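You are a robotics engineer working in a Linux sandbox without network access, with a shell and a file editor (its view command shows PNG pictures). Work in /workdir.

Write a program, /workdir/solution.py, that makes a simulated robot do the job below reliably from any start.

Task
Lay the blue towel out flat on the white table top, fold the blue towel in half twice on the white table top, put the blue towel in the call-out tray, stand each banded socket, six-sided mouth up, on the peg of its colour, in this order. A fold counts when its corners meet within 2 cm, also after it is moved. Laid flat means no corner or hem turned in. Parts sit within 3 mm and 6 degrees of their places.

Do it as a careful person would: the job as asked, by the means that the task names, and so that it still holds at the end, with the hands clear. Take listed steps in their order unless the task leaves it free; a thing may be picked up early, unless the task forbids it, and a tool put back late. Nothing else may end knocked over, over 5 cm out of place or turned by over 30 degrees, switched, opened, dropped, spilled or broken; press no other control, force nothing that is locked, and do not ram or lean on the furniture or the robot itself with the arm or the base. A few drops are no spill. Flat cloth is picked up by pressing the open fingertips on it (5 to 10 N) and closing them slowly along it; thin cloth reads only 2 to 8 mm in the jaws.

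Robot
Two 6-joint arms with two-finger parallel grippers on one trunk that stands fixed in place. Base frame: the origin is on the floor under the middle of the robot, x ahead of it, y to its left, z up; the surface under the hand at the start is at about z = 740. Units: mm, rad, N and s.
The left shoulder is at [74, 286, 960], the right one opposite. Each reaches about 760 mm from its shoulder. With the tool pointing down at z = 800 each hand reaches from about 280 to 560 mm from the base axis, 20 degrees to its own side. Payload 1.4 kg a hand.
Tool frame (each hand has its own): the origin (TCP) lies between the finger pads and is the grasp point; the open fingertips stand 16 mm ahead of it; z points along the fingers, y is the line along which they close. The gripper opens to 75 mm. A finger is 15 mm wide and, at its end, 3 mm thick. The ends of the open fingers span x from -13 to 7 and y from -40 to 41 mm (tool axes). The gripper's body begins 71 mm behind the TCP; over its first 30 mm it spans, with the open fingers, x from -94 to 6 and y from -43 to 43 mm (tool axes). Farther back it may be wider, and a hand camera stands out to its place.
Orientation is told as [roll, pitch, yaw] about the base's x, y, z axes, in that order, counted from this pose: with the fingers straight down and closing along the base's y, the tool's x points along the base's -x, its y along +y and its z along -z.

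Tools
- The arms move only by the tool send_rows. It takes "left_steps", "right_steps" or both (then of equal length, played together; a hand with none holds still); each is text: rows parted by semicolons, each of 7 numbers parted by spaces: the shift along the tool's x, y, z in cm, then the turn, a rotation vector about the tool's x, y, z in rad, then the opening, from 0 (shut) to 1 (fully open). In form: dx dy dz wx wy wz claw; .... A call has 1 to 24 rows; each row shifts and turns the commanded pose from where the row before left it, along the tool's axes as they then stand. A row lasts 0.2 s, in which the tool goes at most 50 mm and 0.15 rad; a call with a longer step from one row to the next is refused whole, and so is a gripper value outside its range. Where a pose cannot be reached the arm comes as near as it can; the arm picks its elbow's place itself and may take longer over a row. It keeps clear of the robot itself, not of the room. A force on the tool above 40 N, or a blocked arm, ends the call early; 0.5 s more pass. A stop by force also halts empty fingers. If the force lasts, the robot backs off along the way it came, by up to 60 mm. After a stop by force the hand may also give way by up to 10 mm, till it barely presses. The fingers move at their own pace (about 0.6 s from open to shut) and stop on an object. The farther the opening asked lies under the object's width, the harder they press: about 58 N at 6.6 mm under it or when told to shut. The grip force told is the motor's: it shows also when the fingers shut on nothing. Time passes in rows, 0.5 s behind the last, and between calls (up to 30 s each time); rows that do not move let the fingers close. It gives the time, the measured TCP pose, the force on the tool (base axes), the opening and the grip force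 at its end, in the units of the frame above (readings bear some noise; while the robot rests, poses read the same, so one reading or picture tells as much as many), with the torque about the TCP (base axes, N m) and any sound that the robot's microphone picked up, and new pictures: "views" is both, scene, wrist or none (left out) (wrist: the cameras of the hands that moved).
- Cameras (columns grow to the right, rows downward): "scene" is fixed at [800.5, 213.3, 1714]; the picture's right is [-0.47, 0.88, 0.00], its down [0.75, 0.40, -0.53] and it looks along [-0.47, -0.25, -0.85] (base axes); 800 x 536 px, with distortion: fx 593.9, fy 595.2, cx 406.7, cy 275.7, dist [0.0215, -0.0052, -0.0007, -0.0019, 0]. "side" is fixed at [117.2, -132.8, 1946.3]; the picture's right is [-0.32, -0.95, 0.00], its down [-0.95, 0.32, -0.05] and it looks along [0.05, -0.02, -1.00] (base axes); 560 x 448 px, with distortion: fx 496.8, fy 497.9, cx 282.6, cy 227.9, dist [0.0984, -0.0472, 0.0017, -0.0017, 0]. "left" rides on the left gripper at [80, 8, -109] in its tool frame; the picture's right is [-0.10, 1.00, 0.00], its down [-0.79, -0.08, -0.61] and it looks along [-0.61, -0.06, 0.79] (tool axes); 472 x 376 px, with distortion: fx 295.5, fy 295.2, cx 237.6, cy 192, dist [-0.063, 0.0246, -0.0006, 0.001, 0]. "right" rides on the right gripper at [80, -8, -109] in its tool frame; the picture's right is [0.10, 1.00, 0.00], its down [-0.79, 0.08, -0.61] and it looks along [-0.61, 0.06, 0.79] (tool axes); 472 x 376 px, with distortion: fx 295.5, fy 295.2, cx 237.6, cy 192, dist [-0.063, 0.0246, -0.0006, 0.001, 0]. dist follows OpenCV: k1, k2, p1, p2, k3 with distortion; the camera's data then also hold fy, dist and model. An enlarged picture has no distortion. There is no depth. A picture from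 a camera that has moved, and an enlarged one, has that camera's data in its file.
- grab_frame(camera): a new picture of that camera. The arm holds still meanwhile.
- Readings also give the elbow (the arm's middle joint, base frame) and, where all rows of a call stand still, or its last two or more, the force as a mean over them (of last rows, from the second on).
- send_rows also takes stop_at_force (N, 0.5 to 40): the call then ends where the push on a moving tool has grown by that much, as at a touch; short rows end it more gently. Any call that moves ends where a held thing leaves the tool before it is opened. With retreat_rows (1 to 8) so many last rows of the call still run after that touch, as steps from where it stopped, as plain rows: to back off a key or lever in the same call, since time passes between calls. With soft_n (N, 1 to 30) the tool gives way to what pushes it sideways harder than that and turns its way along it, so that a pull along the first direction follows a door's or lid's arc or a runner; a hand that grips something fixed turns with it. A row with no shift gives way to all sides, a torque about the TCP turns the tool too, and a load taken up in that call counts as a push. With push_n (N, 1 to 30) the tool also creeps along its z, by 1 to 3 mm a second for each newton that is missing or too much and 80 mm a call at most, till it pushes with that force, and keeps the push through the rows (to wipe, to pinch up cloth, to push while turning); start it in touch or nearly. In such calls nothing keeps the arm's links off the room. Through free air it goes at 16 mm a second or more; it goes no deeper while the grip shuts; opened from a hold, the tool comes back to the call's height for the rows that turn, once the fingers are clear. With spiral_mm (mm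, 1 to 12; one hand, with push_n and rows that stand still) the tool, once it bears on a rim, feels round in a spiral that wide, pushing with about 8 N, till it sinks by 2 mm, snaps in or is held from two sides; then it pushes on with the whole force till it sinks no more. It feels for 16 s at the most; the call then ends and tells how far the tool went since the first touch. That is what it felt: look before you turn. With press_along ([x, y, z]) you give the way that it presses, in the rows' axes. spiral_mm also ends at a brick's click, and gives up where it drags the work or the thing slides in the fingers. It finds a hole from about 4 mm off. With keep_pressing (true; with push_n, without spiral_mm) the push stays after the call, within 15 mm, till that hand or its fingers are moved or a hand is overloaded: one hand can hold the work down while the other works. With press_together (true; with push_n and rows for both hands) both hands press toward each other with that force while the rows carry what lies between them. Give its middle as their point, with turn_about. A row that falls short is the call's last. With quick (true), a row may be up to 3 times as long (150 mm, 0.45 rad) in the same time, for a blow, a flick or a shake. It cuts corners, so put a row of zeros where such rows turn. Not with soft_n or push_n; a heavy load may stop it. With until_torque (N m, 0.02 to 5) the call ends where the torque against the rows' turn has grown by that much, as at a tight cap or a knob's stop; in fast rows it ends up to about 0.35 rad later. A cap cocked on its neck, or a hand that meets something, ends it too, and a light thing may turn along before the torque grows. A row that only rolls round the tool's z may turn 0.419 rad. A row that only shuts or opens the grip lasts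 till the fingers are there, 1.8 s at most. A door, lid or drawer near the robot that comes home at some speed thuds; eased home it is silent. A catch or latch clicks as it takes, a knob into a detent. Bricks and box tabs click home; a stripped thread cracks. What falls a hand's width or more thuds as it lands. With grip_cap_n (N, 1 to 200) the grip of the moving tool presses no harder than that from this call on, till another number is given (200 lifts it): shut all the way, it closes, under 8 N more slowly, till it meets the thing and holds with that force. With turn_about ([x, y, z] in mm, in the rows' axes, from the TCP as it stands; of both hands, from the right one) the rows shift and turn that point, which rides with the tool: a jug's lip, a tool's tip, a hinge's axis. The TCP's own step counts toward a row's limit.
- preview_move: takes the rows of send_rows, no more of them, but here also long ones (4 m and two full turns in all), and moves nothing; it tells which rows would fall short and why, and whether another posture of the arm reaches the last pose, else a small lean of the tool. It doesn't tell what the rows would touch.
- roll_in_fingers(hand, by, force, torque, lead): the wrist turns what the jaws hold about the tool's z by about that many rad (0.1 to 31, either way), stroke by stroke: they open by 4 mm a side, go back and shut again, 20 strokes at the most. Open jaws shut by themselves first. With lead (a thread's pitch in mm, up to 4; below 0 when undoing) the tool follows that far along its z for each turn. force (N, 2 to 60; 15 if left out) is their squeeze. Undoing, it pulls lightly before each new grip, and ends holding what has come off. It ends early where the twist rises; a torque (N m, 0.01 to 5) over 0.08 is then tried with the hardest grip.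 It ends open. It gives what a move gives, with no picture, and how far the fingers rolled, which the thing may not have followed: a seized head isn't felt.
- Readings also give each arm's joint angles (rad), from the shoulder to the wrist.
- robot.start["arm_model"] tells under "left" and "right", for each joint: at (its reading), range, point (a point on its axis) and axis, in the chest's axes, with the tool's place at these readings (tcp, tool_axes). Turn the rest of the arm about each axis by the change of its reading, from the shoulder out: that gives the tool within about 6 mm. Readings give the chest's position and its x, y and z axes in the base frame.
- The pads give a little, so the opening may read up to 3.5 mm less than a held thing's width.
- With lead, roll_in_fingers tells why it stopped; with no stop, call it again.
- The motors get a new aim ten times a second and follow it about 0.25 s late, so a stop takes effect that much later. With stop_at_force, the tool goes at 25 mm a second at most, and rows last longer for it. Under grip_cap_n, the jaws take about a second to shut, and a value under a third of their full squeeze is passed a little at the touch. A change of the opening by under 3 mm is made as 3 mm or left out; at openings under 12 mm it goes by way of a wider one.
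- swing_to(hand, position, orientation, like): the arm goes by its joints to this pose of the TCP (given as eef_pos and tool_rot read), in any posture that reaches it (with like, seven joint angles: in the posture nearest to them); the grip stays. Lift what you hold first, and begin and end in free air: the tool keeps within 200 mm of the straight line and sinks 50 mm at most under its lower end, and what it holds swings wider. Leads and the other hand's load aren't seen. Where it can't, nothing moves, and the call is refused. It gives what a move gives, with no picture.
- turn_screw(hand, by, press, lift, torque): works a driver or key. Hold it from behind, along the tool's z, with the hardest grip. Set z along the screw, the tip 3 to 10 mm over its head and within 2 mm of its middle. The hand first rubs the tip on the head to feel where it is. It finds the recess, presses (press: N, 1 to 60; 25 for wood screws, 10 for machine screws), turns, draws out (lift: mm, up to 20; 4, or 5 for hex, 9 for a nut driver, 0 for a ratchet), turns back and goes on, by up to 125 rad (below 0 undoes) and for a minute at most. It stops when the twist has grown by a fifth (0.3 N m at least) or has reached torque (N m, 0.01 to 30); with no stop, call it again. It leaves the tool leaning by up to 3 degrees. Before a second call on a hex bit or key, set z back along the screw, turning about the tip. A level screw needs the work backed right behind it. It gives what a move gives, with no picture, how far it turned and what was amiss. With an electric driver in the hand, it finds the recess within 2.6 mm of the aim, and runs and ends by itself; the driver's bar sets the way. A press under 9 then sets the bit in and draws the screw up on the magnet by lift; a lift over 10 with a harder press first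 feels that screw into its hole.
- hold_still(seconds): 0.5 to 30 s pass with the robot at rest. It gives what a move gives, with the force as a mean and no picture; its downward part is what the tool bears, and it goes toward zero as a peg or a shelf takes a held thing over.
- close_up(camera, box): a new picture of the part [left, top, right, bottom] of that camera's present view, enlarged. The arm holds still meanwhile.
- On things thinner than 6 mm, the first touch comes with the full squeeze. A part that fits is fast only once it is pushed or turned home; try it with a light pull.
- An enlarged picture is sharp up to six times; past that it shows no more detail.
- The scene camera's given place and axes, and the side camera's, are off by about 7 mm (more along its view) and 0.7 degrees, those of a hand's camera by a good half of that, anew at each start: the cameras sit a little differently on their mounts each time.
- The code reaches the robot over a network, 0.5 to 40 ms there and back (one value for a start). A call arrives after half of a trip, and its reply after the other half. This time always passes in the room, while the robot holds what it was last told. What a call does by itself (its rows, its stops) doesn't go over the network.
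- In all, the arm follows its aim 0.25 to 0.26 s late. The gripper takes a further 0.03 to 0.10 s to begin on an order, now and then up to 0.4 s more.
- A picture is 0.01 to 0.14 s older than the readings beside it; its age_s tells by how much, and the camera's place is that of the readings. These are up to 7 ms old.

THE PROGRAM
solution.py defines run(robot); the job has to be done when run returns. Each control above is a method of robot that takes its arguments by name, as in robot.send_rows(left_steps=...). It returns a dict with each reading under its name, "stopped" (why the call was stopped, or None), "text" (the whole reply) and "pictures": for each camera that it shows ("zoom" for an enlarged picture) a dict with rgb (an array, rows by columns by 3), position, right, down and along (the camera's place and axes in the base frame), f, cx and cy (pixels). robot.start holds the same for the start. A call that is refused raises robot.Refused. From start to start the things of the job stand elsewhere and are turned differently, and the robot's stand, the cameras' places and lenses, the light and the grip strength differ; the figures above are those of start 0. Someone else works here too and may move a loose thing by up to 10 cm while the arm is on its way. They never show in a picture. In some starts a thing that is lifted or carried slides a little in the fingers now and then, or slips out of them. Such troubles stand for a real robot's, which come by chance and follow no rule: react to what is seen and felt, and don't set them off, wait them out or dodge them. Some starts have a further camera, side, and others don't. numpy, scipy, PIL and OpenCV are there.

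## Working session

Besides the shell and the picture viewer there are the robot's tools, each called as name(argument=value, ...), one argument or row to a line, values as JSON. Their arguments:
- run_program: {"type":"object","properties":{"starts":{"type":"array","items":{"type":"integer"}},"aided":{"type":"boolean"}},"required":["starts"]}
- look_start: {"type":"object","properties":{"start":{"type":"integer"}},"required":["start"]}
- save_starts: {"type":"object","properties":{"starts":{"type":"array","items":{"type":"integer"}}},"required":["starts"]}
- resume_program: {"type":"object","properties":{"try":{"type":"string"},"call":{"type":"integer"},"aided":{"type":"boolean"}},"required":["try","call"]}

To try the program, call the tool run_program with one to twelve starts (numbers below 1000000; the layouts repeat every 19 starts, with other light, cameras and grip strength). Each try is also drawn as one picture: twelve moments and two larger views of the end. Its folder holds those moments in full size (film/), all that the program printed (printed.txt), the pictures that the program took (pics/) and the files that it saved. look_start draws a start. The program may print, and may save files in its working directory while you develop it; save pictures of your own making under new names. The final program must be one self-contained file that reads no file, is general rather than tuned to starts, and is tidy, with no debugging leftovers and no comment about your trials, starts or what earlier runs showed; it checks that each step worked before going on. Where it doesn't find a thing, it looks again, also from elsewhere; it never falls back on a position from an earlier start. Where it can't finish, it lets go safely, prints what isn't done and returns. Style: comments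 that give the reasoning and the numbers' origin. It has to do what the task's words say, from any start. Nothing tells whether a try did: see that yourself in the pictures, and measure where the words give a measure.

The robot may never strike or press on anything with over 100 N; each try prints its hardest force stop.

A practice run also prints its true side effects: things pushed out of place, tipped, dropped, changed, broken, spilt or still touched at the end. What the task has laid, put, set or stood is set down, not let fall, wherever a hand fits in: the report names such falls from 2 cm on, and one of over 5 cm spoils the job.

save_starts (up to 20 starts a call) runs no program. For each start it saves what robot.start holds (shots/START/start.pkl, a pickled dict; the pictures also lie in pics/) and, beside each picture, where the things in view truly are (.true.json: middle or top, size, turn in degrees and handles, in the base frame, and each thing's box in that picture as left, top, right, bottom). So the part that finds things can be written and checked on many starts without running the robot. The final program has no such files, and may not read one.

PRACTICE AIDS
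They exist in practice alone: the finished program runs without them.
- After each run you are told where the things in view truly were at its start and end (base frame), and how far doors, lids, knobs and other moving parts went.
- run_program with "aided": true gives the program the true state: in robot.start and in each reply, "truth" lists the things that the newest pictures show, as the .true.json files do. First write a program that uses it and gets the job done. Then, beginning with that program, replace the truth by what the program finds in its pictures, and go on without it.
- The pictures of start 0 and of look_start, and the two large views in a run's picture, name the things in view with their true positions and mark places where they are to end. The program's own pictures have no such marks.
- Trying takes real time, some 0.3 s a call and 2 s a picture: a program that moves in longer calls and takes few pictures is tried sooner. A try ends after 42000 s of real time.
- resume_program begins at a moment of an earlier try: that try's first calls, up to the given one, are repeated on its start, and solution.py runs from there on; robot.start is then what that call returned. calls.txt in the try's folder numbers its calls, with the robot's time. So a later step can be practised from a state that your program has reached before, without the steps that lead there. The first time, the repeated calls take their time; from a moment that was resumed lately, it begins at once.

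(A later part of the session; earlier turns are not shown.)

```bash
cd /workdir; cat src/60_towel.py; cat dev/lay4.py
```

```text
# ----------------------------------------------------------------------------------------------
# Taking hold of the towel and letting it go
# ----------------------------------------------------------------------------------------------

PINCH_OPENING = 48.0  # the towel is stiff: between fingers much closer than 40 mm it does not buckle up
PINCH_FORCE = 7.0     # the task asks for 5 to 10 N
WIPE_FORCE = 2.5      # enough to draw the whole towel along
INSET = 9.0           # of the fingertips from the outline
HELD = INSET + 1.5 + PINCH_OPENING  # from the hem to where the cloth leaves the inner finger
SET_DOWN = 8.0        # height of the fingers' ends over the cloth's bed when they let go
SLOW = 60.0           # mm/s near things: the arm stops 0.25 s late, and at this pace stays well under 100 N
ARM_GAP = 60.0
FOREARM_HALF = 60.0   # half of the arm's widest link, from pictures
LONGEST_HANG = 500.0  # held this high near a corner, the towel clears the tray and the sockets


class Cloth:
    def __init__(self, shop):
        self.shop, self.rig, self.lane = shop, shop.rig, shop.lane
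        self.middle = shop.lane.place(TOWEL_SHORT / 2, 100)
        self.by_mosaic = len(shop.rig.fixed) < 2

    def park(self, hands=HANDS):
        """A hem can catch on a fingertip and would then be dragged along. So hands that come from the cloth
        first rise straight up, till the towel's own weight strips it off."""
        rig = self.rig
        low = [hand for hand in hands if rig.tip(hand)[2] < TABLE_Z + 120]
        if low:
            rig.jaws.update({hand: FULL_OPENING for hand in low})
            rig.move({hand: [rig.within_reach(hand, at_height(rig.tip(hand), TABLE_Z + up), rig.axes(hand), margin=0.25)
                             for up in (150, 250, 340)] for hand in low}, speed=240)
        rig.park(hands)

    def survey(self, park=True):
        """The towel's outlines, the one seen most from above first. A hand looks too if the fixed cameras
        do not show all of it, or if there is only the one that looks at a slant."""
        rig = self.rig
        if park:
            self.park()
        for half in (340, 520):
            square = [self.middle + (x, y, 0) for x in (-half, half) for y in (-half, half)]
            outlines = self.outlines_in([rig.look_at(name, square) for name in rig.fixed], half + 100)
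            whole = [o for o in outlines if self.in_full_view(o)]
            if whole or not park:
                break
        if park and (not whole or self.by_mosaic):
            whole = self.look_from_above(outlines) + whole
        if not (whole or outlines):
            raise GiveUp('the towel was not found')
        outlines = sorted(whole or outlines, key=lambda o: -unit(o.view.p - o.middle)[2])
        self.middle = outlines[0].middle
        return outlines

    def look_from_above(self, outlines):
        """The nearer hand takes pictures from high up, till they cover the towel and its surroundings.
        Returns the outline in their mosaic as a list of one, or of none if that does not show it all."""
        def steeply_seen(view, points):
            return rig.clear_of_fingers(hand, view, points) & (dist(points, view.p) < 0.8 * (view.p[2] - CLOTH_Z))

        rig, pieces, found = self.rig, [], []
        self.middle = outlines[0].middle if outlines else self.middle
        hand = min(HANDS, key=lambda hand: dist(self.middle, SHOULDER[hand]))
        plan = Plan(at_height(self.middle, CLOTH_Z), 440, 1.0)
        spots, poses = plan.points()[::20, ::20].reshape(-1, 3), rig.lookouts(hand, self.middle)
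        worths = np.array([steeply_seen(view, spots) * (1 - dist(spots, view.p) / 1000) for view in (rig.outlook_from(hand, *pose) for pose in poses)])
        while len(pieces) < 6:
            rims = [outline.rim[::20] for outline in found + outlines]
            gains = worths @ (dist(spots[:, None], np.vstack(rims)).min(1) < 35 if rims else np.ones(len(spots)))
            if gains.max() < 2:
                break
            rig.move({hand: rig.way_to(hand, *poses[gains.argmax()])}, speed=240, rest=1)
            view = rig.look(hand)
            worths[gains.argmax()] = worths[:, steeply_seen(view, spots)] = 0
            pieces.append((view, steeply_seen(view, plan.points())))
            found = self.outlines_in([mosaic(plan, pieces)], 440)
        log('mosaic', hand, len(poses), [fmt(view.p) for view, _ in pieces])
        rig.park([hand])
        return [o for o in found if np.isfinite([o.view.sample(o.rim + 6 * toward(k * np.pi / 2)) for k in range(4)]).all()]

    def outlines_in(self, views, half):
        return [o for o in (Outline(view, self.middle, half, self.shop.rail.covers) for view in views) if o.found]

    def in_full_view(self, outline):
        arms = np.vstack([self.rig.body(hand, *self.rig.pose(hand)) for hand in HANDS])
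        view, rim = outline.view, outline.rim[::10]
        sights = (rim - view.p) / np.linalg.norm(rim - view.p, axis=1, keepdims=True)
        return view.shows(rim, 3).all() and np.linalg.norm(np.cross(sights[:, None], arms - view.p), axis=-1).min() > FOREARM_HALF

    def holds(self, hand):
        return self.rig.jaws[hand] == 0 and self.rig.opening(hand) > 0.7  # empty jaws read 0, cloth 1.3 mm or more

    def plan_pinch(self, outline, hand, corner, yaw):
        """Cost, aim, spot and tool axes of the best pinch at a corner, or None if it is out of reach.

        The ridge should run along `yaw`, where the cloth will be pulled taut; it then leaves no pleat.
        """
        rig, best = self.rig, None
        for turn in (0, 0.25, -0.25, 0.5, -0.5, 0.8, -0.8, 1.2, -1.2, 1.57):
            for flip in (0, np.pi):
                cost = 40 * abs(turn) + 8 * flip
                spot = outline.pinch_spot(corner, aim(yaw + turn), PINCH_OPENING, INSET, self.shop.free_for_fingers)
                if spot is None or (best and cost + dist(spot, corner) >= best[0]):
                    continue
                deeper = spot + np.outer(range(0, 41 if chest_gap(spot) < 110 else 1, 10), AHEAD)  # next to the chest, it may have to be
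                spot, lean = next(((spot, lean) for spot in deeper
                                   for lean in [rig.least_lean(hand, [spot, spot + 40 * UP], yaw + turn + flip)] if lean is not None), (None, None))
                if spot is None:
                    continue
                R = aim(yaw + turn + flip, lean)
                cost += dist(spot, corner) + 25 * abs(lean)
                if (best is None or cost < best[0]) and min(rig.arm_gap({hand: (spot + up * UP, R)}) for up in (0, 65, 130)) > ARM_GAP:
                    best = cost, spot if dist(spot, deeper[0]) > 5 else corner, spot, R
        return best

    def hover(self, hand, spot, R, height):
        """Brings the open hand over a spot. Returns its camera's view, or None if it did not get there."""
        rig = self.rig
        rig.jaws[hand] = FULL_OPENING
        over = rig.within_reach(hand, at_height(spot, TABLE_Z) + height * R[:, 2] / R[2, 2], R)
        rig.move({hand: rig.way_to(hand, *over)}, speed=240, rest=1)
        return rig.look(hand) if rig.reached(hand, over[0]) else None

    def aim_at_corner(self, hand, corner, spot, R, opening, inset):
        """The hand's own camera settles the last millimetres. None if the towel no longer lies as it was seen."""
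        view = self.hover(hand, spot, R, 65)
        near = view and Outline(view, spot, 130, self.shop.rail.covers, least_area=1200, bridge=31)  # sheen leaves pale streaks
        exact = near.pinch_spot(corner, R, opening, inset, self.shop.free_for_fingers) if near and near.found else None
        pose = exact is not None and self.rig.within_reach(hand, at_height(exact, self.shop.bed(exact)), R, margin=0.04)
        return pose if pose and np.linalg.norm(pose[0] - spot) < max(30, 0.65 * opening) else None

    def pinch_corners(self, grips):
        """Takes the cloth at corners: {hand: (aim, spot, axes)}. Where layers lie on each other, it takes a wider and firmer pinch."""
        for opening, inset, force in ((PINCH_OPENING, INSET, PINCH_FORCE), (56.0, 14.0, 10.0), (72.0, 12.0, 15.0)):
            poses = {}
            for hand in [hand for hand in grips if not self.holds(hand)]:
                poses[hand] = self.aim_at_corner(hand, *grips[hand], opening, inset)
                if poses[hand] is None:
                    return False
            if not poses or self.close_on(poses, opening, force):
                return True
        return False

    def aim_at(self, outline, poses, height):
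        """Corrects poses on the flat or folded towel by the hands' cameras, which see its hems from `height`.
        None if the towel no longer lies as it was seen."""
        exact = {}
        for hand, (spot, R) in poses.items():
            view = self.hover(hand, spot, R, height / R[2, 2] ** 2)  # a leaning camera sees the table only far ahead
            spot = view and outline.as_seen(spot, view, lambda points: self.rig.clear_of_fingers(hand, view, points))
            if spot is None:
                return None
            exact[hand] = at_height(spot, TABLE_Z), R
        return exact

    def pressing(self, hands, force):
        down = unit(sum(self.rig.axes(hand).T @ -UP for hand in hands))
        return dict(push_n=force, press_along=down.tolist())

    def slide_jaws(self, hands, opening, force, motion=lambda a, b: np.zeros(6)):
        """Opens or shuts fingertips that press on the cloth, 6 mm a row. `motion` gives the hand's shift
        and turn in the base's axes while the opening goes from a to b."""
        rig = self.rig
        rig.jaws.update({hand: opening for hand in hands})
        for _ in range(5):  # a ridge that buckles between the fingers can pass for a loss and end the call
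            now = max(rig.opening(hand) for hand in hands)
            openings = np.r_[np.linspace(now, opening, int(abs(opening - now) / 6) + 2), [opening] * 3]
            rows = {hand: [] for hand in hands}
            for hand in hands:
                R = rig.axes(hand)
                for a, b in zip(openings, openings[1:]):
                    shift, turn = np.split(motion(a, b), 2)
                    rows[hand].append(np.r_[R.T @ shift / 10, R.T @ turn, a / FULL_OPENING])  # the arm lags the jaws by a row
                    R = rot(turn) @ R
            if LOST not in (rig.send(rows, **self.pressing(hands, force)) or ''):
                break

    def touch_down(self, poses, opening, force, thick=2.0):
        rig, hands = self.rig, list(poses)
        rig.jaws.update({hand: opening for hand in hands})
        for height, speed in ((45, 150), (thick + 12, SLOW), (thick + 5, SLOW)):  # each step makes good what the last one fell short of
            goals = {hand: [(spot + height * UP, R)] for hand, (spot, R) in poses.items()}
            if rig.move(goals, speed=speed) or not all(rig.reached(hand, goals[hand][0][0]) for hand in hands):
                return False
        for hand in hands:
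            rig.set_jaws(hand, [opening] * 8, **self.pressing([hand], force))
        return True

    def close_on(self, poses, opening=PINCH_OPENING, force=PINCH_FORCE, thick=2.0, **motion):
        if not self.touch_down(poses, opening, force, thick):
            return False
        rig = self.rig
        self.slide_jaws(list(poses), 0, force, **motion)
        return self.carry({hand: [(at_height(rig.tip(hand), spot[2] + 25 + thick), rig.axes(hand) if motion else R)]
                           for hand, (spot, R) in poses.items()}, speed=100)

    def carry(self, paths, **options):
        """Moves hands that hold cloth. Tells whether they got there and all still hold it."""
        for attempt in range(6):
            stopped = self.rig.move(paths, **options)
            if not (stopped and (LOST in stopped or stopped == FELL_SHORT and attempt < 2) and all(map(self.holds, paths))):
                break
            # A ridge that settles in the jaws can pass for a loss and end the call; go on from there.
            passed = min(np.linalg.norm([pose[0] - self.rig.tip(hand) for pose in path], axis=1).argmin() for hand, path in paths.items())
            paths = {hand: path[passed:] for hand, path in paths.items()}
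        return not stopped and all(map(self.holds, paths))

    def let_go(self, hands, along=np.zeros(3), opening=PINCH_OPENING):
        """Opens the fingers. Moving by half the opening meanwhile keeps the trailing finger at rest;
        a tilted hand also rises, or its lower finger would sink onto the cloth and drag it."""
        rig = self.rig
        rig.jaws.update({hand: opening for hand in hands})
        rig.move({hand: [(rig.tip(hand) + (along + abs(rig.axes(hand)[2, 1]) * UP) * opening / 2, rig.axes(hand))] for hand in hands}, speed=SLOW, rest=2)
        rig.shift(hands, UP * 50, speed=120)

    def back_off(self, hand):
        """Opens the fingers and draws them out of the cloth the way they point."""
        self.rig.set_jaws(hand, [30] * 2)
        self.rig.shift(hand, -90 * self.rig.axes(hand)[:, 2], speed=120)

    def wipe(self, steps):
        """Both hands press lightly on the near corners and draw them toward the robot and apart.

        A step is (toward, apart, opening). Pressing harder, the fingertips would stick to the table.
        """
        rig, lane = self.rig, self.lane
        rig.jaws.update({hand: steps[-1][2] for hand in HANDS})
        rig.send({hand: [np.r_[rig.axes(hand).T @ (way * apart * lane.side - near * lane.out) / 10, 0, 0, 0, gap / FULL_OPENING]
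                         for near, apart, gap in steps] for hand, way in zip(HANDS, (-1, 1))}, **self.pressing(HANDS, WIPE_FORCE))
        rig.move({hand: [(rig.tip(hand) + by, rig.axes(hand)) for by in (20 * UP, 60 * UP + 20 * lane.out)] for hand in HANDS}, speed=120)

    def put_down(self):
        """Draws whatever is still held onto the lane in a line, so that nothing falls and no heap forms."""
        rig, lane = self.rig, self.lane
        if all(map(self.holds, HANDS)) and np.linalg.norm(rig.tip('left') - rig.tip('right')) < 220:  # too close to move side by side
            self.back_off('left')
        hands = [hand for hand in HANDS if self.holds(hand)]
        self.park([hand for hand in HANDS if hand not in hands])
        for _ in range(2 if hands else 0):
            paths = {}
            for hand in hands:
                tip, way = rig.tip(hand), []
                if tip[2] > TABLE_Z + 60 or lane.gap(tip) > 30:
                    side = np.clip((tip - lane.origin) @ lane.side, 15, TOWEL_LONG)
                    first, last = (side, side) if len(hands) == 2 else (60, 400) if hand == 'right' else (120, 15)
                    high = np.clip(tip[2] - TABLE_Z, 220 if lane.gap(tip) < 30 else LONGEST_HANG, LONGEST_HANG)
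                    way = [at_height(tip, TABLE_Z + high), lane.place(240, first, high), lane.place(240, first, min(high, 380))]
                    tip = lane.place(60, last)
                paths[hand] = rig.carry_poses(hand, way + [at_height(tip, CLOTH_Z + 2 * SET_DOWN)], yaw_of(rig.axes(hand)))
            if self.carry(paths, speed=150) or all(rig.tip(hand)[2] < TABLE_Z + 60 for hand in hands if self.holds(hand)):
                break
        if hands:
            self.let_go(hands)
            self.middle = lane.place(TOWEL_SHORT / 2, TOWEL_LONG / 2)

    def hem_poses(self, span, way, left_way=None):
        """Poses that lead the hem between the hands along (out, up) over the lane; the left end may lag."""
        rig, lane, inset = self.rig, self.lane, 15.0
        line = rig.tip('right') - rig.tip('left')
        turn = wrap(heading(lane.side) - heading(line)) if dist(line, [0, 0]) > 150 else 0.0
        left_way = left_way or way
        sides = np.sqrt(span ** 2 - (np.subtract(way, left_way) ** 2).sum(1))
        return {'left': rig.carry_poses('left', [lane.place(out, inset, up) for out, up in left_way], heading(lane.side)),
                'right': rig.carry_poses('right', [lane.place(out, inset + side, up) for (out, up), side in zip(way, sides)],
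                                         yaw_of(rig.axes('right')) + turn)}
"""one line a start: each lay's kind and the area that it left; near flat also true face (g/B), believed turn, flaws"""
import sys, glob, re, pickle, numpy as np
for d in sorted(glob.glob('/workdir/runs/%s_start*' % sys.argv[1]), key=lambda d: int(d.split('start')[1])):
    if len(sys.argv) > 2 and d.split('start')[1] not in sys.argv[2:]: continue
    L = open(d + '/log.txt').read().split('\n'); kind = '-'; out = []; air = ''
    lane = pickle.load(open(d + '/state.pkl', 'rb'))['lane']; A = np.array([lane['side'], lane['out']])
    for i, l in enumerate(L):
        if l.startswith('     towel'): c = np.array(eval(l.split()[1]), float)
        if l.startswith('lowest'): air = 'A'
        if l.startswith('LAY'): kind = air + l.split()[1][0] + ('X' if l.split()[2] in ('None', 'False') else ''); air = ''
        if l.startswith('pressed corner'): kind = 'p'
        if l.startswith('RES state'): out.append('S' + l[9]); kind = '-'
        if l.startswith('flat?'):
            a = l.split(); s = '%s%.0f' % (kind, 100 * float(a[5]))
            if float(a[5]) > 0.85:
                nl = int(np.argmax(((c - c.mean(0)) @ A.T) @ (-1, -1)))
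                s += '(%s%s %s %s)' % ('gB'[nl % 2], {'True': 'T', 'False': 'F', 'None': '?'}[a[9]], a[3][1:-1], a[7][1:-1])
            out.append(s); kind = 'w'
    print(d.split('start')[1] + ':', ' '.join(out))
```

```bash
cd /workdir; for s in 119 120 121 122 123 124 126 127 128 133; do echo == $s; grep -h -E "STEP|folded\?|beyond|into tray|fold1|DRAW|RES" runs/156_start$s/log.txt | sed 's/np.float64//g' | cut -c1-160 | tail -32; done
```

```text
== 119
DRAW OUT [23,0,0] right True
RES end t1718 wall 4200
== 120
DRAW OUT [55,0,0] right True
DRAW OUT [55,0,0] right True
RES flat   t929 #513 open 0.99 d01 285 d23 290 d03 423 d12 433 d02 524 d13 508
fold1 0.0 ((0.0), (0.0))
STEP 0 True
RES state1 t990 #536 open 0.51 d01 7 d23 7 d03 436 d12 433 d02 439 d13 430
folded? over [-4,3,2,1] blunt [1,1,5,5] area 1.015 line 0.010
STEP 1 True
RES state2 t1030 #560 open 0.26 d01 5 d23 6 d03 9 d12 5 d02 4 d13 5
folded? over [0,-1,1,0] blunt [5,1,4,4] area 1.008 line 0.010
into tray left 0.20 0.0
STEP 2 True
RES state3 t1068 #582 open 0.27 d01 3 d23 6 d03 7 d12 4 d02 5 d13 4
beyond the bay -4
folded? over [-3,1,0,0] blunt [3,1,4,4] area 1.008 line 0.011
RES end t1068 wall 2388
== 121
DRAW OUT [55,-5,0] right True
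RES flat   t548 #287 open 0.99 d01 293 d23 291 d03 431 d12 413 d02 520 d13 506
fold1 inf ((0.75), (0.0))
DRAW OUT [-25,43,0] right True
STEP 0 False
RES state0 t573 #300 open 0.99 d01 291 d23 292 d03 430 d12 427 d02 525 d13 512
fold1 0.65 ((0.5), (0.0))
STEP 0 True
RES state1 t622 #323 open 0.52 d01 9 d23 6 d03 433 d12 432 d02 437 d13 428
folded? over [0,4,2,4] blunt [1,0,5,5] area 1.035 line 0.011
STEP 1 True
RES state2 t664 #347 open 0.27 d01 8 d23 7 d03 11 d12 15 d02 10 d13 13
folded? over [-1,1,0,0] blunt [3,2,4,6] area 1.008 line 0.012
into tray right 1.21 0.0
STEP 2 True
RES state3 t706 #369 open 0.27 d01 7 d23 5 d03 11 d12 12 d02 11 d13 9
beyond the bay -10
folded? over [-2,2,-1,-1] blunt [2,2,6,6] area 1.006 line 0.010
RES end t967 wall 2158
== 122
RES flat   t1573 #862 open 0.99 d01 293 d23 294 d03 435 d12 430 d02 525 d13 521
fold1 0.5833333333333334 ((0.35000000000000003), (0.0))
STEP 0 True
RES state1 t1620 #885 open 0.51 d01 15 d23 31 d03 428 d12 425 d02 433 d13 420
folded? over [0,-1,0,1] blunt [1,1,3,8] area 1.017 line 0.006
STEP 1 True
RES state2 t1664 #909 open 0.28 d01 3 d23 44 d03 33 d12 36 d02 34 d13 33
folded? over [7,-2,13,1] blunt [3,12,5,2] area 1.047 line 0.032
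folded? over [-210,4,-204,7] blunt [3,12,5,2] area 0.545 line 0.032
RES end t1835 wall 4756
== 123
RES flat   t987 #565 open 1.0 d01 292 d23 289 d03 422 d12 436 d02 522 d13 514
fold1 0.6 ((0.45), (0.0))
STEP 0 True
RES state1 t1040 #588 open 0.51 d01 4 d23 16 d03 426 d12 438 d02 438 d13 425
folded? over [0,-4,2,2] blunt [1,1,8,4] area 1.001 line 0.013
STEP 1 True
RES state2 t1080 #612 open 0.28 d01 19 d23 10 d03 9 d12 22 d02 10 d13 26
folded? over [0,8,2,1] blunt [5,3,9,5] area 1.035 line 0.009
folded? over [-217,14,-215,7] blunt [5,3,9,5] area 0.539 line 0.009
RES flat   t1570 #891 open 1.0 d01 297 d23 293 d03 434 d12 429 d02 527 d13 519
fold1 0.6333333333333333 ((0.5), (0.0))
STEP 0 False
RES state0 t1618 #915 open 0.96 d01 291 d23 249 d03 436 d12 438 d02 517 d13 510
RES flat   t1639 #932 open 1.0 d01 290 d23 284 d03 428 d12 437 d02 522 d13 517
fold1 0.65 ((0.55), (0.0))
STEP 0 True
RES state1 t1685 #955 open 0.52 d01 8 d23 4 d03 435 d12 438 d02 439 d13 435
folded? over [-2,1,2,1] blunt [2,1,5,5] area 1.015 line 0.009
STEP 1 True
RES state2 t1725 #979 open 0.27 d01 8 d23 6 d03 18 d12 11 d02 14 d13 13
folded? over [-2,5,-2,1] blunt [3,3,8,5] area 1.021 line 0.009
into tray right 1.22 0.0
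STEP 2 True
RES state3 t1762 #1001 open 0.27 d01 7 d23 4 d03 19 d12 14 d02 17 d13 15
beyond the bay -9
folded? over [1,9,2,0] blunt [3,2,9,3] area 1.044 line 0.009
folded? over [6,10,7,1] blunt [3,2,9,3] area 1.075 line 0.009
RES end t1762 wall 4263
== 124
DRAW OUT [55,-5,0] right True
DRAW OUT [20,-2,0] right True
DRAW OUT [14,-1,0] right True
RES flat   t799 #457 open 1.0 d01 296 d23 292 d03 432 d12 433 d02 527 d13 518
fold1 inf None
DRAW OUT [-23,44,0] right True
STEP 0 False
RES state0 t824 #470 open 1.0 d01 294 d23 292 d03 432 d12 436 d02 526 d13 520
fold1 0.65 ((0.45), (0.0))
STEP 0 True
RES state1 t872 #493 open 0.52 d01 8 d23 4 d03 436 d12 437 d02 439 d13 435
folded? over [-6,-1,-3,-1] blunt [2,1,3,4] area 0.991 line 0.008
STEP 1 True
RES state2 t915 #517 open 0.27 d01 7 d23 3 d03 14 d12 12 d02 14 d13 10
folded? over [-3,5,-2,1] blunt [5,4,8,4] area 1.013 line 0.008
into tray right 1.22 0.0
STEP 2 True
RES state3 t952 #539 open 0.27 d01 6 d23 2 d03 15 d12 14 d02 16 d13 12
beyond the bay -5
folded? over [0,8,3,1] blunt [4,3,9,2] area 1.041 line 0.006
RES end t1368 wall 2829
== 126
RES flat   t390 #212 open 0.99 d01 292 d23 289 d03 432 d12 425 d02 520 d13 516
fold1 0.016666666666666666 ((0.0), (0.0))
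STEP 0 True
RES state1 t454 #235 open 0.5 d01 8 d23 10 d03 437 d12 428 d02 432 d13 434
folded? over [2,-1,2,-1] blunt [1,1,4,5] area 1.012 line 0.008
STEP 1 True
RES state2 t494 #259 open 0.26 d01 5 d23 5 d03 9 d12 3 d02 7 d13 4
folded? over [-1,-2,-1,-2] blunt [4,2,3,3] area 0.991 line 0.009
into tray left 0.48 0.1
STEP 2 True
RES state3 t531 #281 open 0.26 d01 4 d23 4 d03 7 d12 4 d02 7 d13 3
beyond the bay 1
folded? over [0,-1,0,0] blunt [5,3,3,4] area 1.002 line 0.009
RES end t763 wall 1845
== 127
RES flat   t456 #230 open 1.0 d01 295 d23 296 d03 435 d12 428 d02 521 d13 525
fold1 0.6333333333333333 ((0.45), (0.0))
STEP 0 True
RES state1 t516 #253 open 0.52 d01 7 d23 5 d03 433 d12 438 d02 437 d13 434
folded? over [-1,2,0,3] blunt [1,1,4,3] area 1.018 line 0.006
STEP 1 True
RES state2 t559 #277 open 0.28 d01 14 d23 5 d03 25 d12 16 d02 22 d13 15
folded? over [2,0,4,-2] blunt [3,9,7,4] area 1.011 line 0.007
into tray right 1.20 0.0
STEP 2 True
RES state3 t596 #299 open 0.27 d01 19 d23 2 d03 28 d12 21 d02 28 d13 20
beyond the bay 2
folded? over [6,2,10,-3] blunt [4,10,5,8] area 1.031 line 0.007
folded? over [11,3,15,-2] blunt [4,10,5,8] area 1.062 line 0.007
RES flat   t1021 #512 open 1.0 d01 296 d23 290 d03 429 d12 434 d02 529 d13 514
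fold1 0.6333333333333333 ((0.45), (0.0))
STEP 0 True
RES state1 t1086 #535 open 0.52 d01 5 d23 14 d03 426 d12 433 d02 433 d13 425
folded? over [1,2,-1,1] blunt [1,0,3,4] area 1.021 line 0.007
STEP 1 True
RES state2 t1130 #559 open 0.27 d01 5 d23 9 d03 12 d12 19 d02 16 d13 14
folded? over [-1,-1,0,-2] blunt [3,4,2,4] area 0.995 line 0.007
into tray right 1.21 0.0
STEP 2 True
RES state3 t1168 #581 open 0.26 d01 5 d23 8 d03 9 d12 17 d02 13 d13 11
beyond the bay -11
folded? over [-2,0,0,-2] blunt [2,5,2,4] area 0.995 line 0.006
RES end t1168 wall 3118
== 128
RES flat   t648 #331 open 1.0 d01 296 d23 293 d03 437 d12 435 d02 528 d13 525
fold1 0.016666666666666666 ((0.0), (0.0))
STEP 0 True
RES state1 t711 #354 open 0.52 d01 4 d23 3 d03 438 d12 435 d02 437 d13 436
folded? over [2,3,2,2] blunt [1,1,3,3] area 1.041 line 0.011
STEP 1 True
RES state2 t757 #378 open 0.27 d01 3 d23 1 d03 15 d12 15 d02 16 d13 14
folded? over [-1,8,1,0] blunt [3,3,9,5] area 1.031 line 0.012
folded? over [-218,14,-216,6] blunt [3,3,9,5] area 0.537 line 0.012
RES flat   t1710 #847 open 0.99 d01 292 d23 296 d03 438 d12 429 d02 520 d13 527
fold1 0.016666666666666666 ((0.0), (0.0))
STEP 0 True
RES state1 t1769 #870 open 0.5 d01 8 d23 8 d03 436 d12 435 d02 433 d13 438
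folded? over [0,-1,1,3] blunt [0,1,3,4] area 1.011 line 0.011
STEP 1 True
RES state2 t1810 #894 open 0.26 d01 19 d23 8 d03 10 d12 17 d02 11 d13 15
folded? over [1,-3,4,-3] blunt [4,2,7,5] area 0.996 line 0.012
into tray left 0.37 0.1
STEP 2 False
RES state2 t1836 #911 open 0.26 d01 19 d23 9 d03 11 d12 17 d02 11 d13 14
folded? over [-2,-3,2,-3] blunt [3,2,7,5] area 0.991 line 0.012
into tray left 0.67 0.2
STEP 2 False
RES state2 t1863 #928 open 0.26 d01 20 d23 9 d03 10 d12 17 d02 12 d13 14
folded? over [-3,-3,0,-4] blunt [2,2,7,3] area 0.980 line 0.014
into tray left 0.66 0.2
STEP 2 False
RES state2 t1890 #945 open 0.26 d01 19 d23 9 d03 10 d12 17 d02 10 d13 14
RES end t1890 wall 4918
== 133
RES flat   t584 #338 open 1.0 d01 294 d23 292 d03 434 d12 429 d02 526 d13 518
fold1 0.6166666666666667 ((0.30000000000000004), (0.0))
STEP 0 False
RES state0 t630 #362 open 0.94 d01 249 d23 287 d03 436 d12 433 d02 515 d13 505
RES flat   t672 #394 open 1.0 d01 294 d23 286 d03 432 d12 434 d02 522 d13 521
fold1 0.65 ((0.4), (0.0))
STEP 0 True
RES state1 t718 #417 open 0.52 d01 3 d23 15 d03 435 d12 435 d02 433 d13 437
folded? over [0,-4,2,-2] blunt [2,0,6,3] area 0.993 line 0.010
STEP 1 True
RES state2 t758 #441 open 0.26 d01 3 d23 14 d03 16 d12 5 d02 5 d13 12
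folded? over [1,-7,0,-6] blunt [6,4,3,5] area 0.963 line 0.011
into tray right 0.87 0.0
STEP 2 True
RES state3 t799 #463 open 0.26 d01 4 d23 10 d03 12 d12 4 d02 5 d13 9
beyond the bay -11
folded? over [-2,0,-1,0] blunt [6,4,3,3] area 1.006 line 0.010
RES end t1556 wall 2837
```

```bash
cd /workdir; cat dev/c2.py; ls runs/156_start130/*.jpg | sed -n 1,400p | xargs -n1 basename | tr '\n' ' ' | tr ' ' '\n' | awk -F_ '{n=substr($1,2)+0; if (n>280 && n<400) print}' | tr '\n' ' '; echo; ls runs/156_start128/*.jpg | xargs -n1 basename | awk -F_ '{n=substr($1,2)+0; if (n>885) print}' | tr '\n' ' '; tail -75 runs/156_start128/log.txt | cut -c1-200 | head -50
```

```text
"""c2.py cols size half RUN:n ... : crops round the towel"""
from off import *
cols, size, half = map(int, sys.argv[1:4]); out = []; cache = {}
for a in sys.argv[4:]:
    run, n = a.split(':'); V = cache.setdefault(run, None) or views(run); cache[run] = V; v = V[int(n)]
    b = blueness(v) > 0.13; lab, k = ndimage.label(b); c = v.d['corners']
    u = v.pixels(c.mean(0)) if c is not None else v.size / 2
    sizes = np.bincount(lab.ravel()); cand = [j for j in range(1, k + 1) if sizes[j] > 1500] or [int(sizes[1:].argmax()) + 1 if k else 0]
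    j = min(cand, key=lambda j: np.abs(np.argwhere(lab == j)[:, ::-1] - u).sum(1).min()); P = np.argwhere(lab == j)[:, ::-1]
    m = (P.min(0) + P.max(0)) / 2; h = np.ptp(P, axis=0).max() / 2 * half / 100; s = size / 2 / h
    im = cv2.warpAffine(v.rgb, np.array([[s, 0, size / 2 - s * m[0]], [0, s, size * .4 - s * m[1]]]), (size, int(size * .8)), flags=cv2.INTER_CUBIC)
    cv2.putText(im, a, (5, 15), 0, .5, (255, 255, 0), 1); out.append(im)
while len(out) % cols: out.append(out[0] * 0)
save('a.png', np.vstack([np.hstack(out[k:k + cols]) for k in range(0, len(out), cols)]))
v281_scene.jpg v284_scene.jpg v286_scene.jpg v293_scene.jpg v294_side.jpg v298_left.jpg v303_scene.jpg v305_scene.jpg v310_scene.jpg v311_side.jpg v314_right.jpg v323_scene.jpg v324_side.jpg v325_scene.jpg v326_side.jpg v330_left.jpg v333_right.jpg v348_scene.jpg v349_side.jpg v352_right.jpg v356_right.jpg v363_scene.jpg v367_scene.jpg v372_scene.jpg v373_side.jpg v374_scene.jpg v375_side.jpg v378_right.jpg v385_scene.jpg v388_scene.jpg v394_scene.jpg v395_side.jpg v396_scene.jpg v397_side.jpg v398_scene.jpg v399_side.jpg 
v888_scene.jpg v893_scene.jpg v894_side.jpg v895_scene.jpg v896_side.jpg v900_left.jpg v910_scene.jpg v911_side.jpg v912_scene.jpg v913_side.jpg v917_left.jpg v927_scene.jpg v928_side.jpg v929_scene.jpg v930_side.jpg v934_left.jpg v944_scene.jpg v945_side.jpg v946_scene.jpg   #886 t1800 r19 r [319,-306,794] F[4,0,-2] o2.2 g53 
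  #887 t1802 r5 r [290,-310,756] F[0,1,3] o2.2 g53 
SNAP turned 888 [[449,133,7],[432,144,10],[439,131,1],[443,139,1]] r[414,19,16] o2.2 gap 560
  #889 t1803 r3 r [273,-310,761] F[2,1,-2] o34.2 g0 
  #890 t1804 r3 r [273,-311,812] F[0,0,-2] o34.2 g0 
  #891 t1806 r8 r [270,-312,1080] F[0,1,-2] o74.6 g0 
  #892 t1810 r13 r [-96,-570,939] F[3,5,-2] o74.6 g0 
survey at 894 2
     towel [[404,-348,747],[416,-333,750],[403,-339,741],[410,-343,741]] 0.26 top 767.0 apart ['10', '19']
STEP 1 True
RES state2 t1810 #894 open 0.26 d01 19 d23 8 d03 10 d12 17 d02 11 d13 15
folded? over [1,-3,4,-3] blunt [4,2,7,5] area 0.996 line 0.012
tray scene 0.41 0.67 [-0.5,1.0,-0.6] -0.003
tray side 0.92 0.72 [-0.1,0.3,-0.3] -0.001
into tray left 0.37 0.1
  #897 t1816 r24 l [348,-56,870] F[-5,6,-2] o74.9 g0 
  #898 t1817 r2 l [342,-101,868] F[-5,8,-2] o74.9 g0 
as_seen [2.444,-5.15,0.003,0.043] 66 0.95
  #901 t1819 r3 l [354,-121,782] F[-3,5,1] o35.8 g0 
  #902 t1821 r2 l [354,-121,761] F[-4,2,2] o35.8 g0 
  #903 t1821 r1 l [353,-122,753] F[4,-3,1] o35.8 g0 
  #904 t1823 r8 l [352,-122,747] F[1,1,10] o35.8 g0 
  #905 t1826 r9 l [350,-146,746] F[1,2,9] o0.0 g41 
  #906 t1827 r2 l [349,-143,763] F[0,-1,-2] o0.0 g41 
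  #907 t1830 r9 l [347,-142,1078] F[-4,2,-3] o74.9 g0 
  #908 t1835 r24 l [35,561,954] F[-2,2,1] o74.9 g0 
  #909 t1836 r3 l [-97,571,938] F[2,-6,-2] o74.9 g0 
survey at 911 2
     towel [[405,-361,747],[417,-346,750],[404,-352,741],[412,-355,741]] 0.26 top 767.0 apart ['11', '19']
STEP 2 False
RES state2 t1836 #911 open 0.26 d01 19 d23 9 d03 11 d12 17 d02 11 d13 14
folded? over [-2,-3,2,-3] blunt [3,2,7,5] area 0.991 line 0.012
tray scene 0.41 0.67 [-0.5,1.0,-0.6] -0.003
tray side 0.92 0.72 [-0.1,0.3,-0.3] -0.001
into tray left 0.67 0.2
  #914 t1843 r24 l [328,-74,873] F[-3,6,-1] o74.9 g0 
  #915 t1844 r2 l [320,-120,872] F[-2,5,-1] o74.9 g0 
as_seen [2.813,-4.847,0.001,0.043] 78 0.92
  #918 t1846 r4 l [349,-139,785] F[-6,8,1] o35.8 g0 
  #919 t1848 r3 l [353,-139,762] F[2,-3,0] o35.8 g0 
  #920 t1848 r1 l [352,-139,751] F[-4,6,2] o35.8 g0 
  #921 t1850 r8 l [352,-141,748] F[-2,4,10] o35.8 g0 
  #922 t1853 r9 l [351,-166,747] F[-2,4,8] o0.0 g41 
  #923 t1854 r2 l [348,-162,764] F[0,-1,-1] o0.0 g41 stopped in row 2 (left hand): the held thing left the tool; the commanded pose is now the measured one
stopped 0.2
  #924 t1856 r8 l [349,-162,1078] F[-2,5,-4] o74.9 g0 
  #925 t1862 r24 l [33,560,956] F[-1,-3,-2] o74.9 g0 
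  #926 t1863 r3 l [-101,571,943] F[3,-5,-2] o74.9 g0 
survey at 928 2
     towel [[406,-367,747],[417,-351,750],[404,-357,741],[412,-361,741]] 0.26 top 767.0 apart ['10', '20']
```

```bash
cd /workdir/dev; python3 c2.py 3 620 120 156_start130:326 156_start130:325 156_start130:349 156_start128:894 156_start128:900 156_start128:893 156_start128:911 156_start128:917 156_start128:934; grep -n -A14 "into tray left" ../runs/156_start126/log.txt ../runs/156_start120/log.txt | cut -c1-170
```

```text
../runs/156_start126/log.txt:270:into tray left 0.48 0.1
../runs/156_start126/log.txt-271-  #262 t500 r24 l [352,-56,870] F[-5,7,-2] o75.0 g0 
../runs/156_start126/log.txt-272-  #263 t501 r2 l [350,-100,870] F[-4,6,0] o75.0 g0 
../runs/156_start126/log.txt-273-as_seen [-2.89,-6.819,-0.011,0.042] 69 0.91
../runs/156_start126/log.txt-274-  #266 t503 r3 l [350,-120,786] F[4,-6,0] o36.0 g0 
../runs/156_start126/log.txt-275-  #267 t504 r3 l [355,-121,759] F[0,-1,2] o36.0 g0 
../runs/156_start126/log.txt-276-  #268 t505 r1 l [354,-122,752] F[5,-6,1] o36.0 g0 
../runs/156_start126/log.txt-277-  #269 t507 r8 l [355,-126,747] F[-2,2,7] o36.0 g0 
../runs/156_start126/log.txt-278-  #270 t510 r10 l [352,-146,746] F[2,2,9] o4.0 g44 
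../runs/156_start126/log.txt-279-  #271 t511 r2 l [350,-141,763] F[2,-1,-2] o3.8 g43 
../runs/156_start126/log.txt-280-SNAP scooped 272 [[431,136,9],[431,136,5],[430,139,3],[432,135,1]] l[242,69,23] o3.8 gap 291
../runs/156_start126/log.txt-281-  #273 t516 r24 l [467,143,782] F[8,-2,-2] o3.8 g43 
../runs/156_start126/log.txt-282-  #274 t521 r23 l [470,446,770] F[-6,-2,1] o3.8 g42 
../runs/156_start126/log.txt-283-SNAP dragged 275 [[-154,229,12],[-156,230,8],[-158,232,7],[-156,230,5]] l[-349,167,30] o3.8 gap 626
../runs/156_start126/log.txt-284-  #276 t523 r4 l [471,471,777] F[-5,-4,0] o50.4 g0 
--
../runs/156_start120/log.txt:604:into tray left 0.20 0.0
../runs/156_start120/log.txt-605-  #563 t1037 r24 l [363,-79,867] F[-6,6,-1] o74.9 g0 
../runs/156_start120/log.txt-606-  #564 t1038 r1 l [363,-79,867] F[-3,3,-1] o74.9 g0 
../runs/156_start120/log.txt-607-as_seen [-7.372,-4.485,0.006,0.022] 72 0.99
../runs/156_start120/log.txt-608-  #567 t1040 r3 l [352,-100,786] F[2,-1,2] o36.1 g0 
../runs/156_start120/log.txt-609-  #568 t1041 r3 l [354,-100,759] F[-1,2,1] o36.1 g0 
../runs/156_start120/log.txt-610-  #569 t1042 r1 l [355,-99,753] F[3,-3,0] o36.1 g0 
../runs/156_start120/log.txt-611-  #570 t1044 r8 l [353,-103,744] F[0,0,9] o36.1 g0 
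../runs/156_start120/log.txt-612-  #571 t1047 r10 l [356,-129,742] F[-3,4,9] o3.8 g60 
../runs/156_start120/log.txt-613-  #572 t1048 r2 l [355,-124,763] F[-5,4,0] o3.4 g60 
../runs/156_start120/log.txt-614-SNAP scooped 573 [[431,140,11],[429,136,8],[432,140,7],[430,135,4]] l[238,63,23] o3.4 gap 296
../runs/156_start120/log.txt-615-  #574 t1054 r24 l [470,161,783] F[3,-2,0] o3.4 g60 
../runs/156_start120/log.txt-616-  #575 t1059 r22 l [471,454,769] F[9,4,-1] o3.4 g60 
../runs/156_start120/log.txt-617-SNAP dragged 576 [[-114,301,14],[-116,299,12],[-118,303,12],[-118,298,9]] l[-317,261,29] o3.4 gap 627
../runs/156_start120/log.txt-618-  #577 t1060 r4 l [472,478,778] F[-5,-3,0] o50.2 g0 
```

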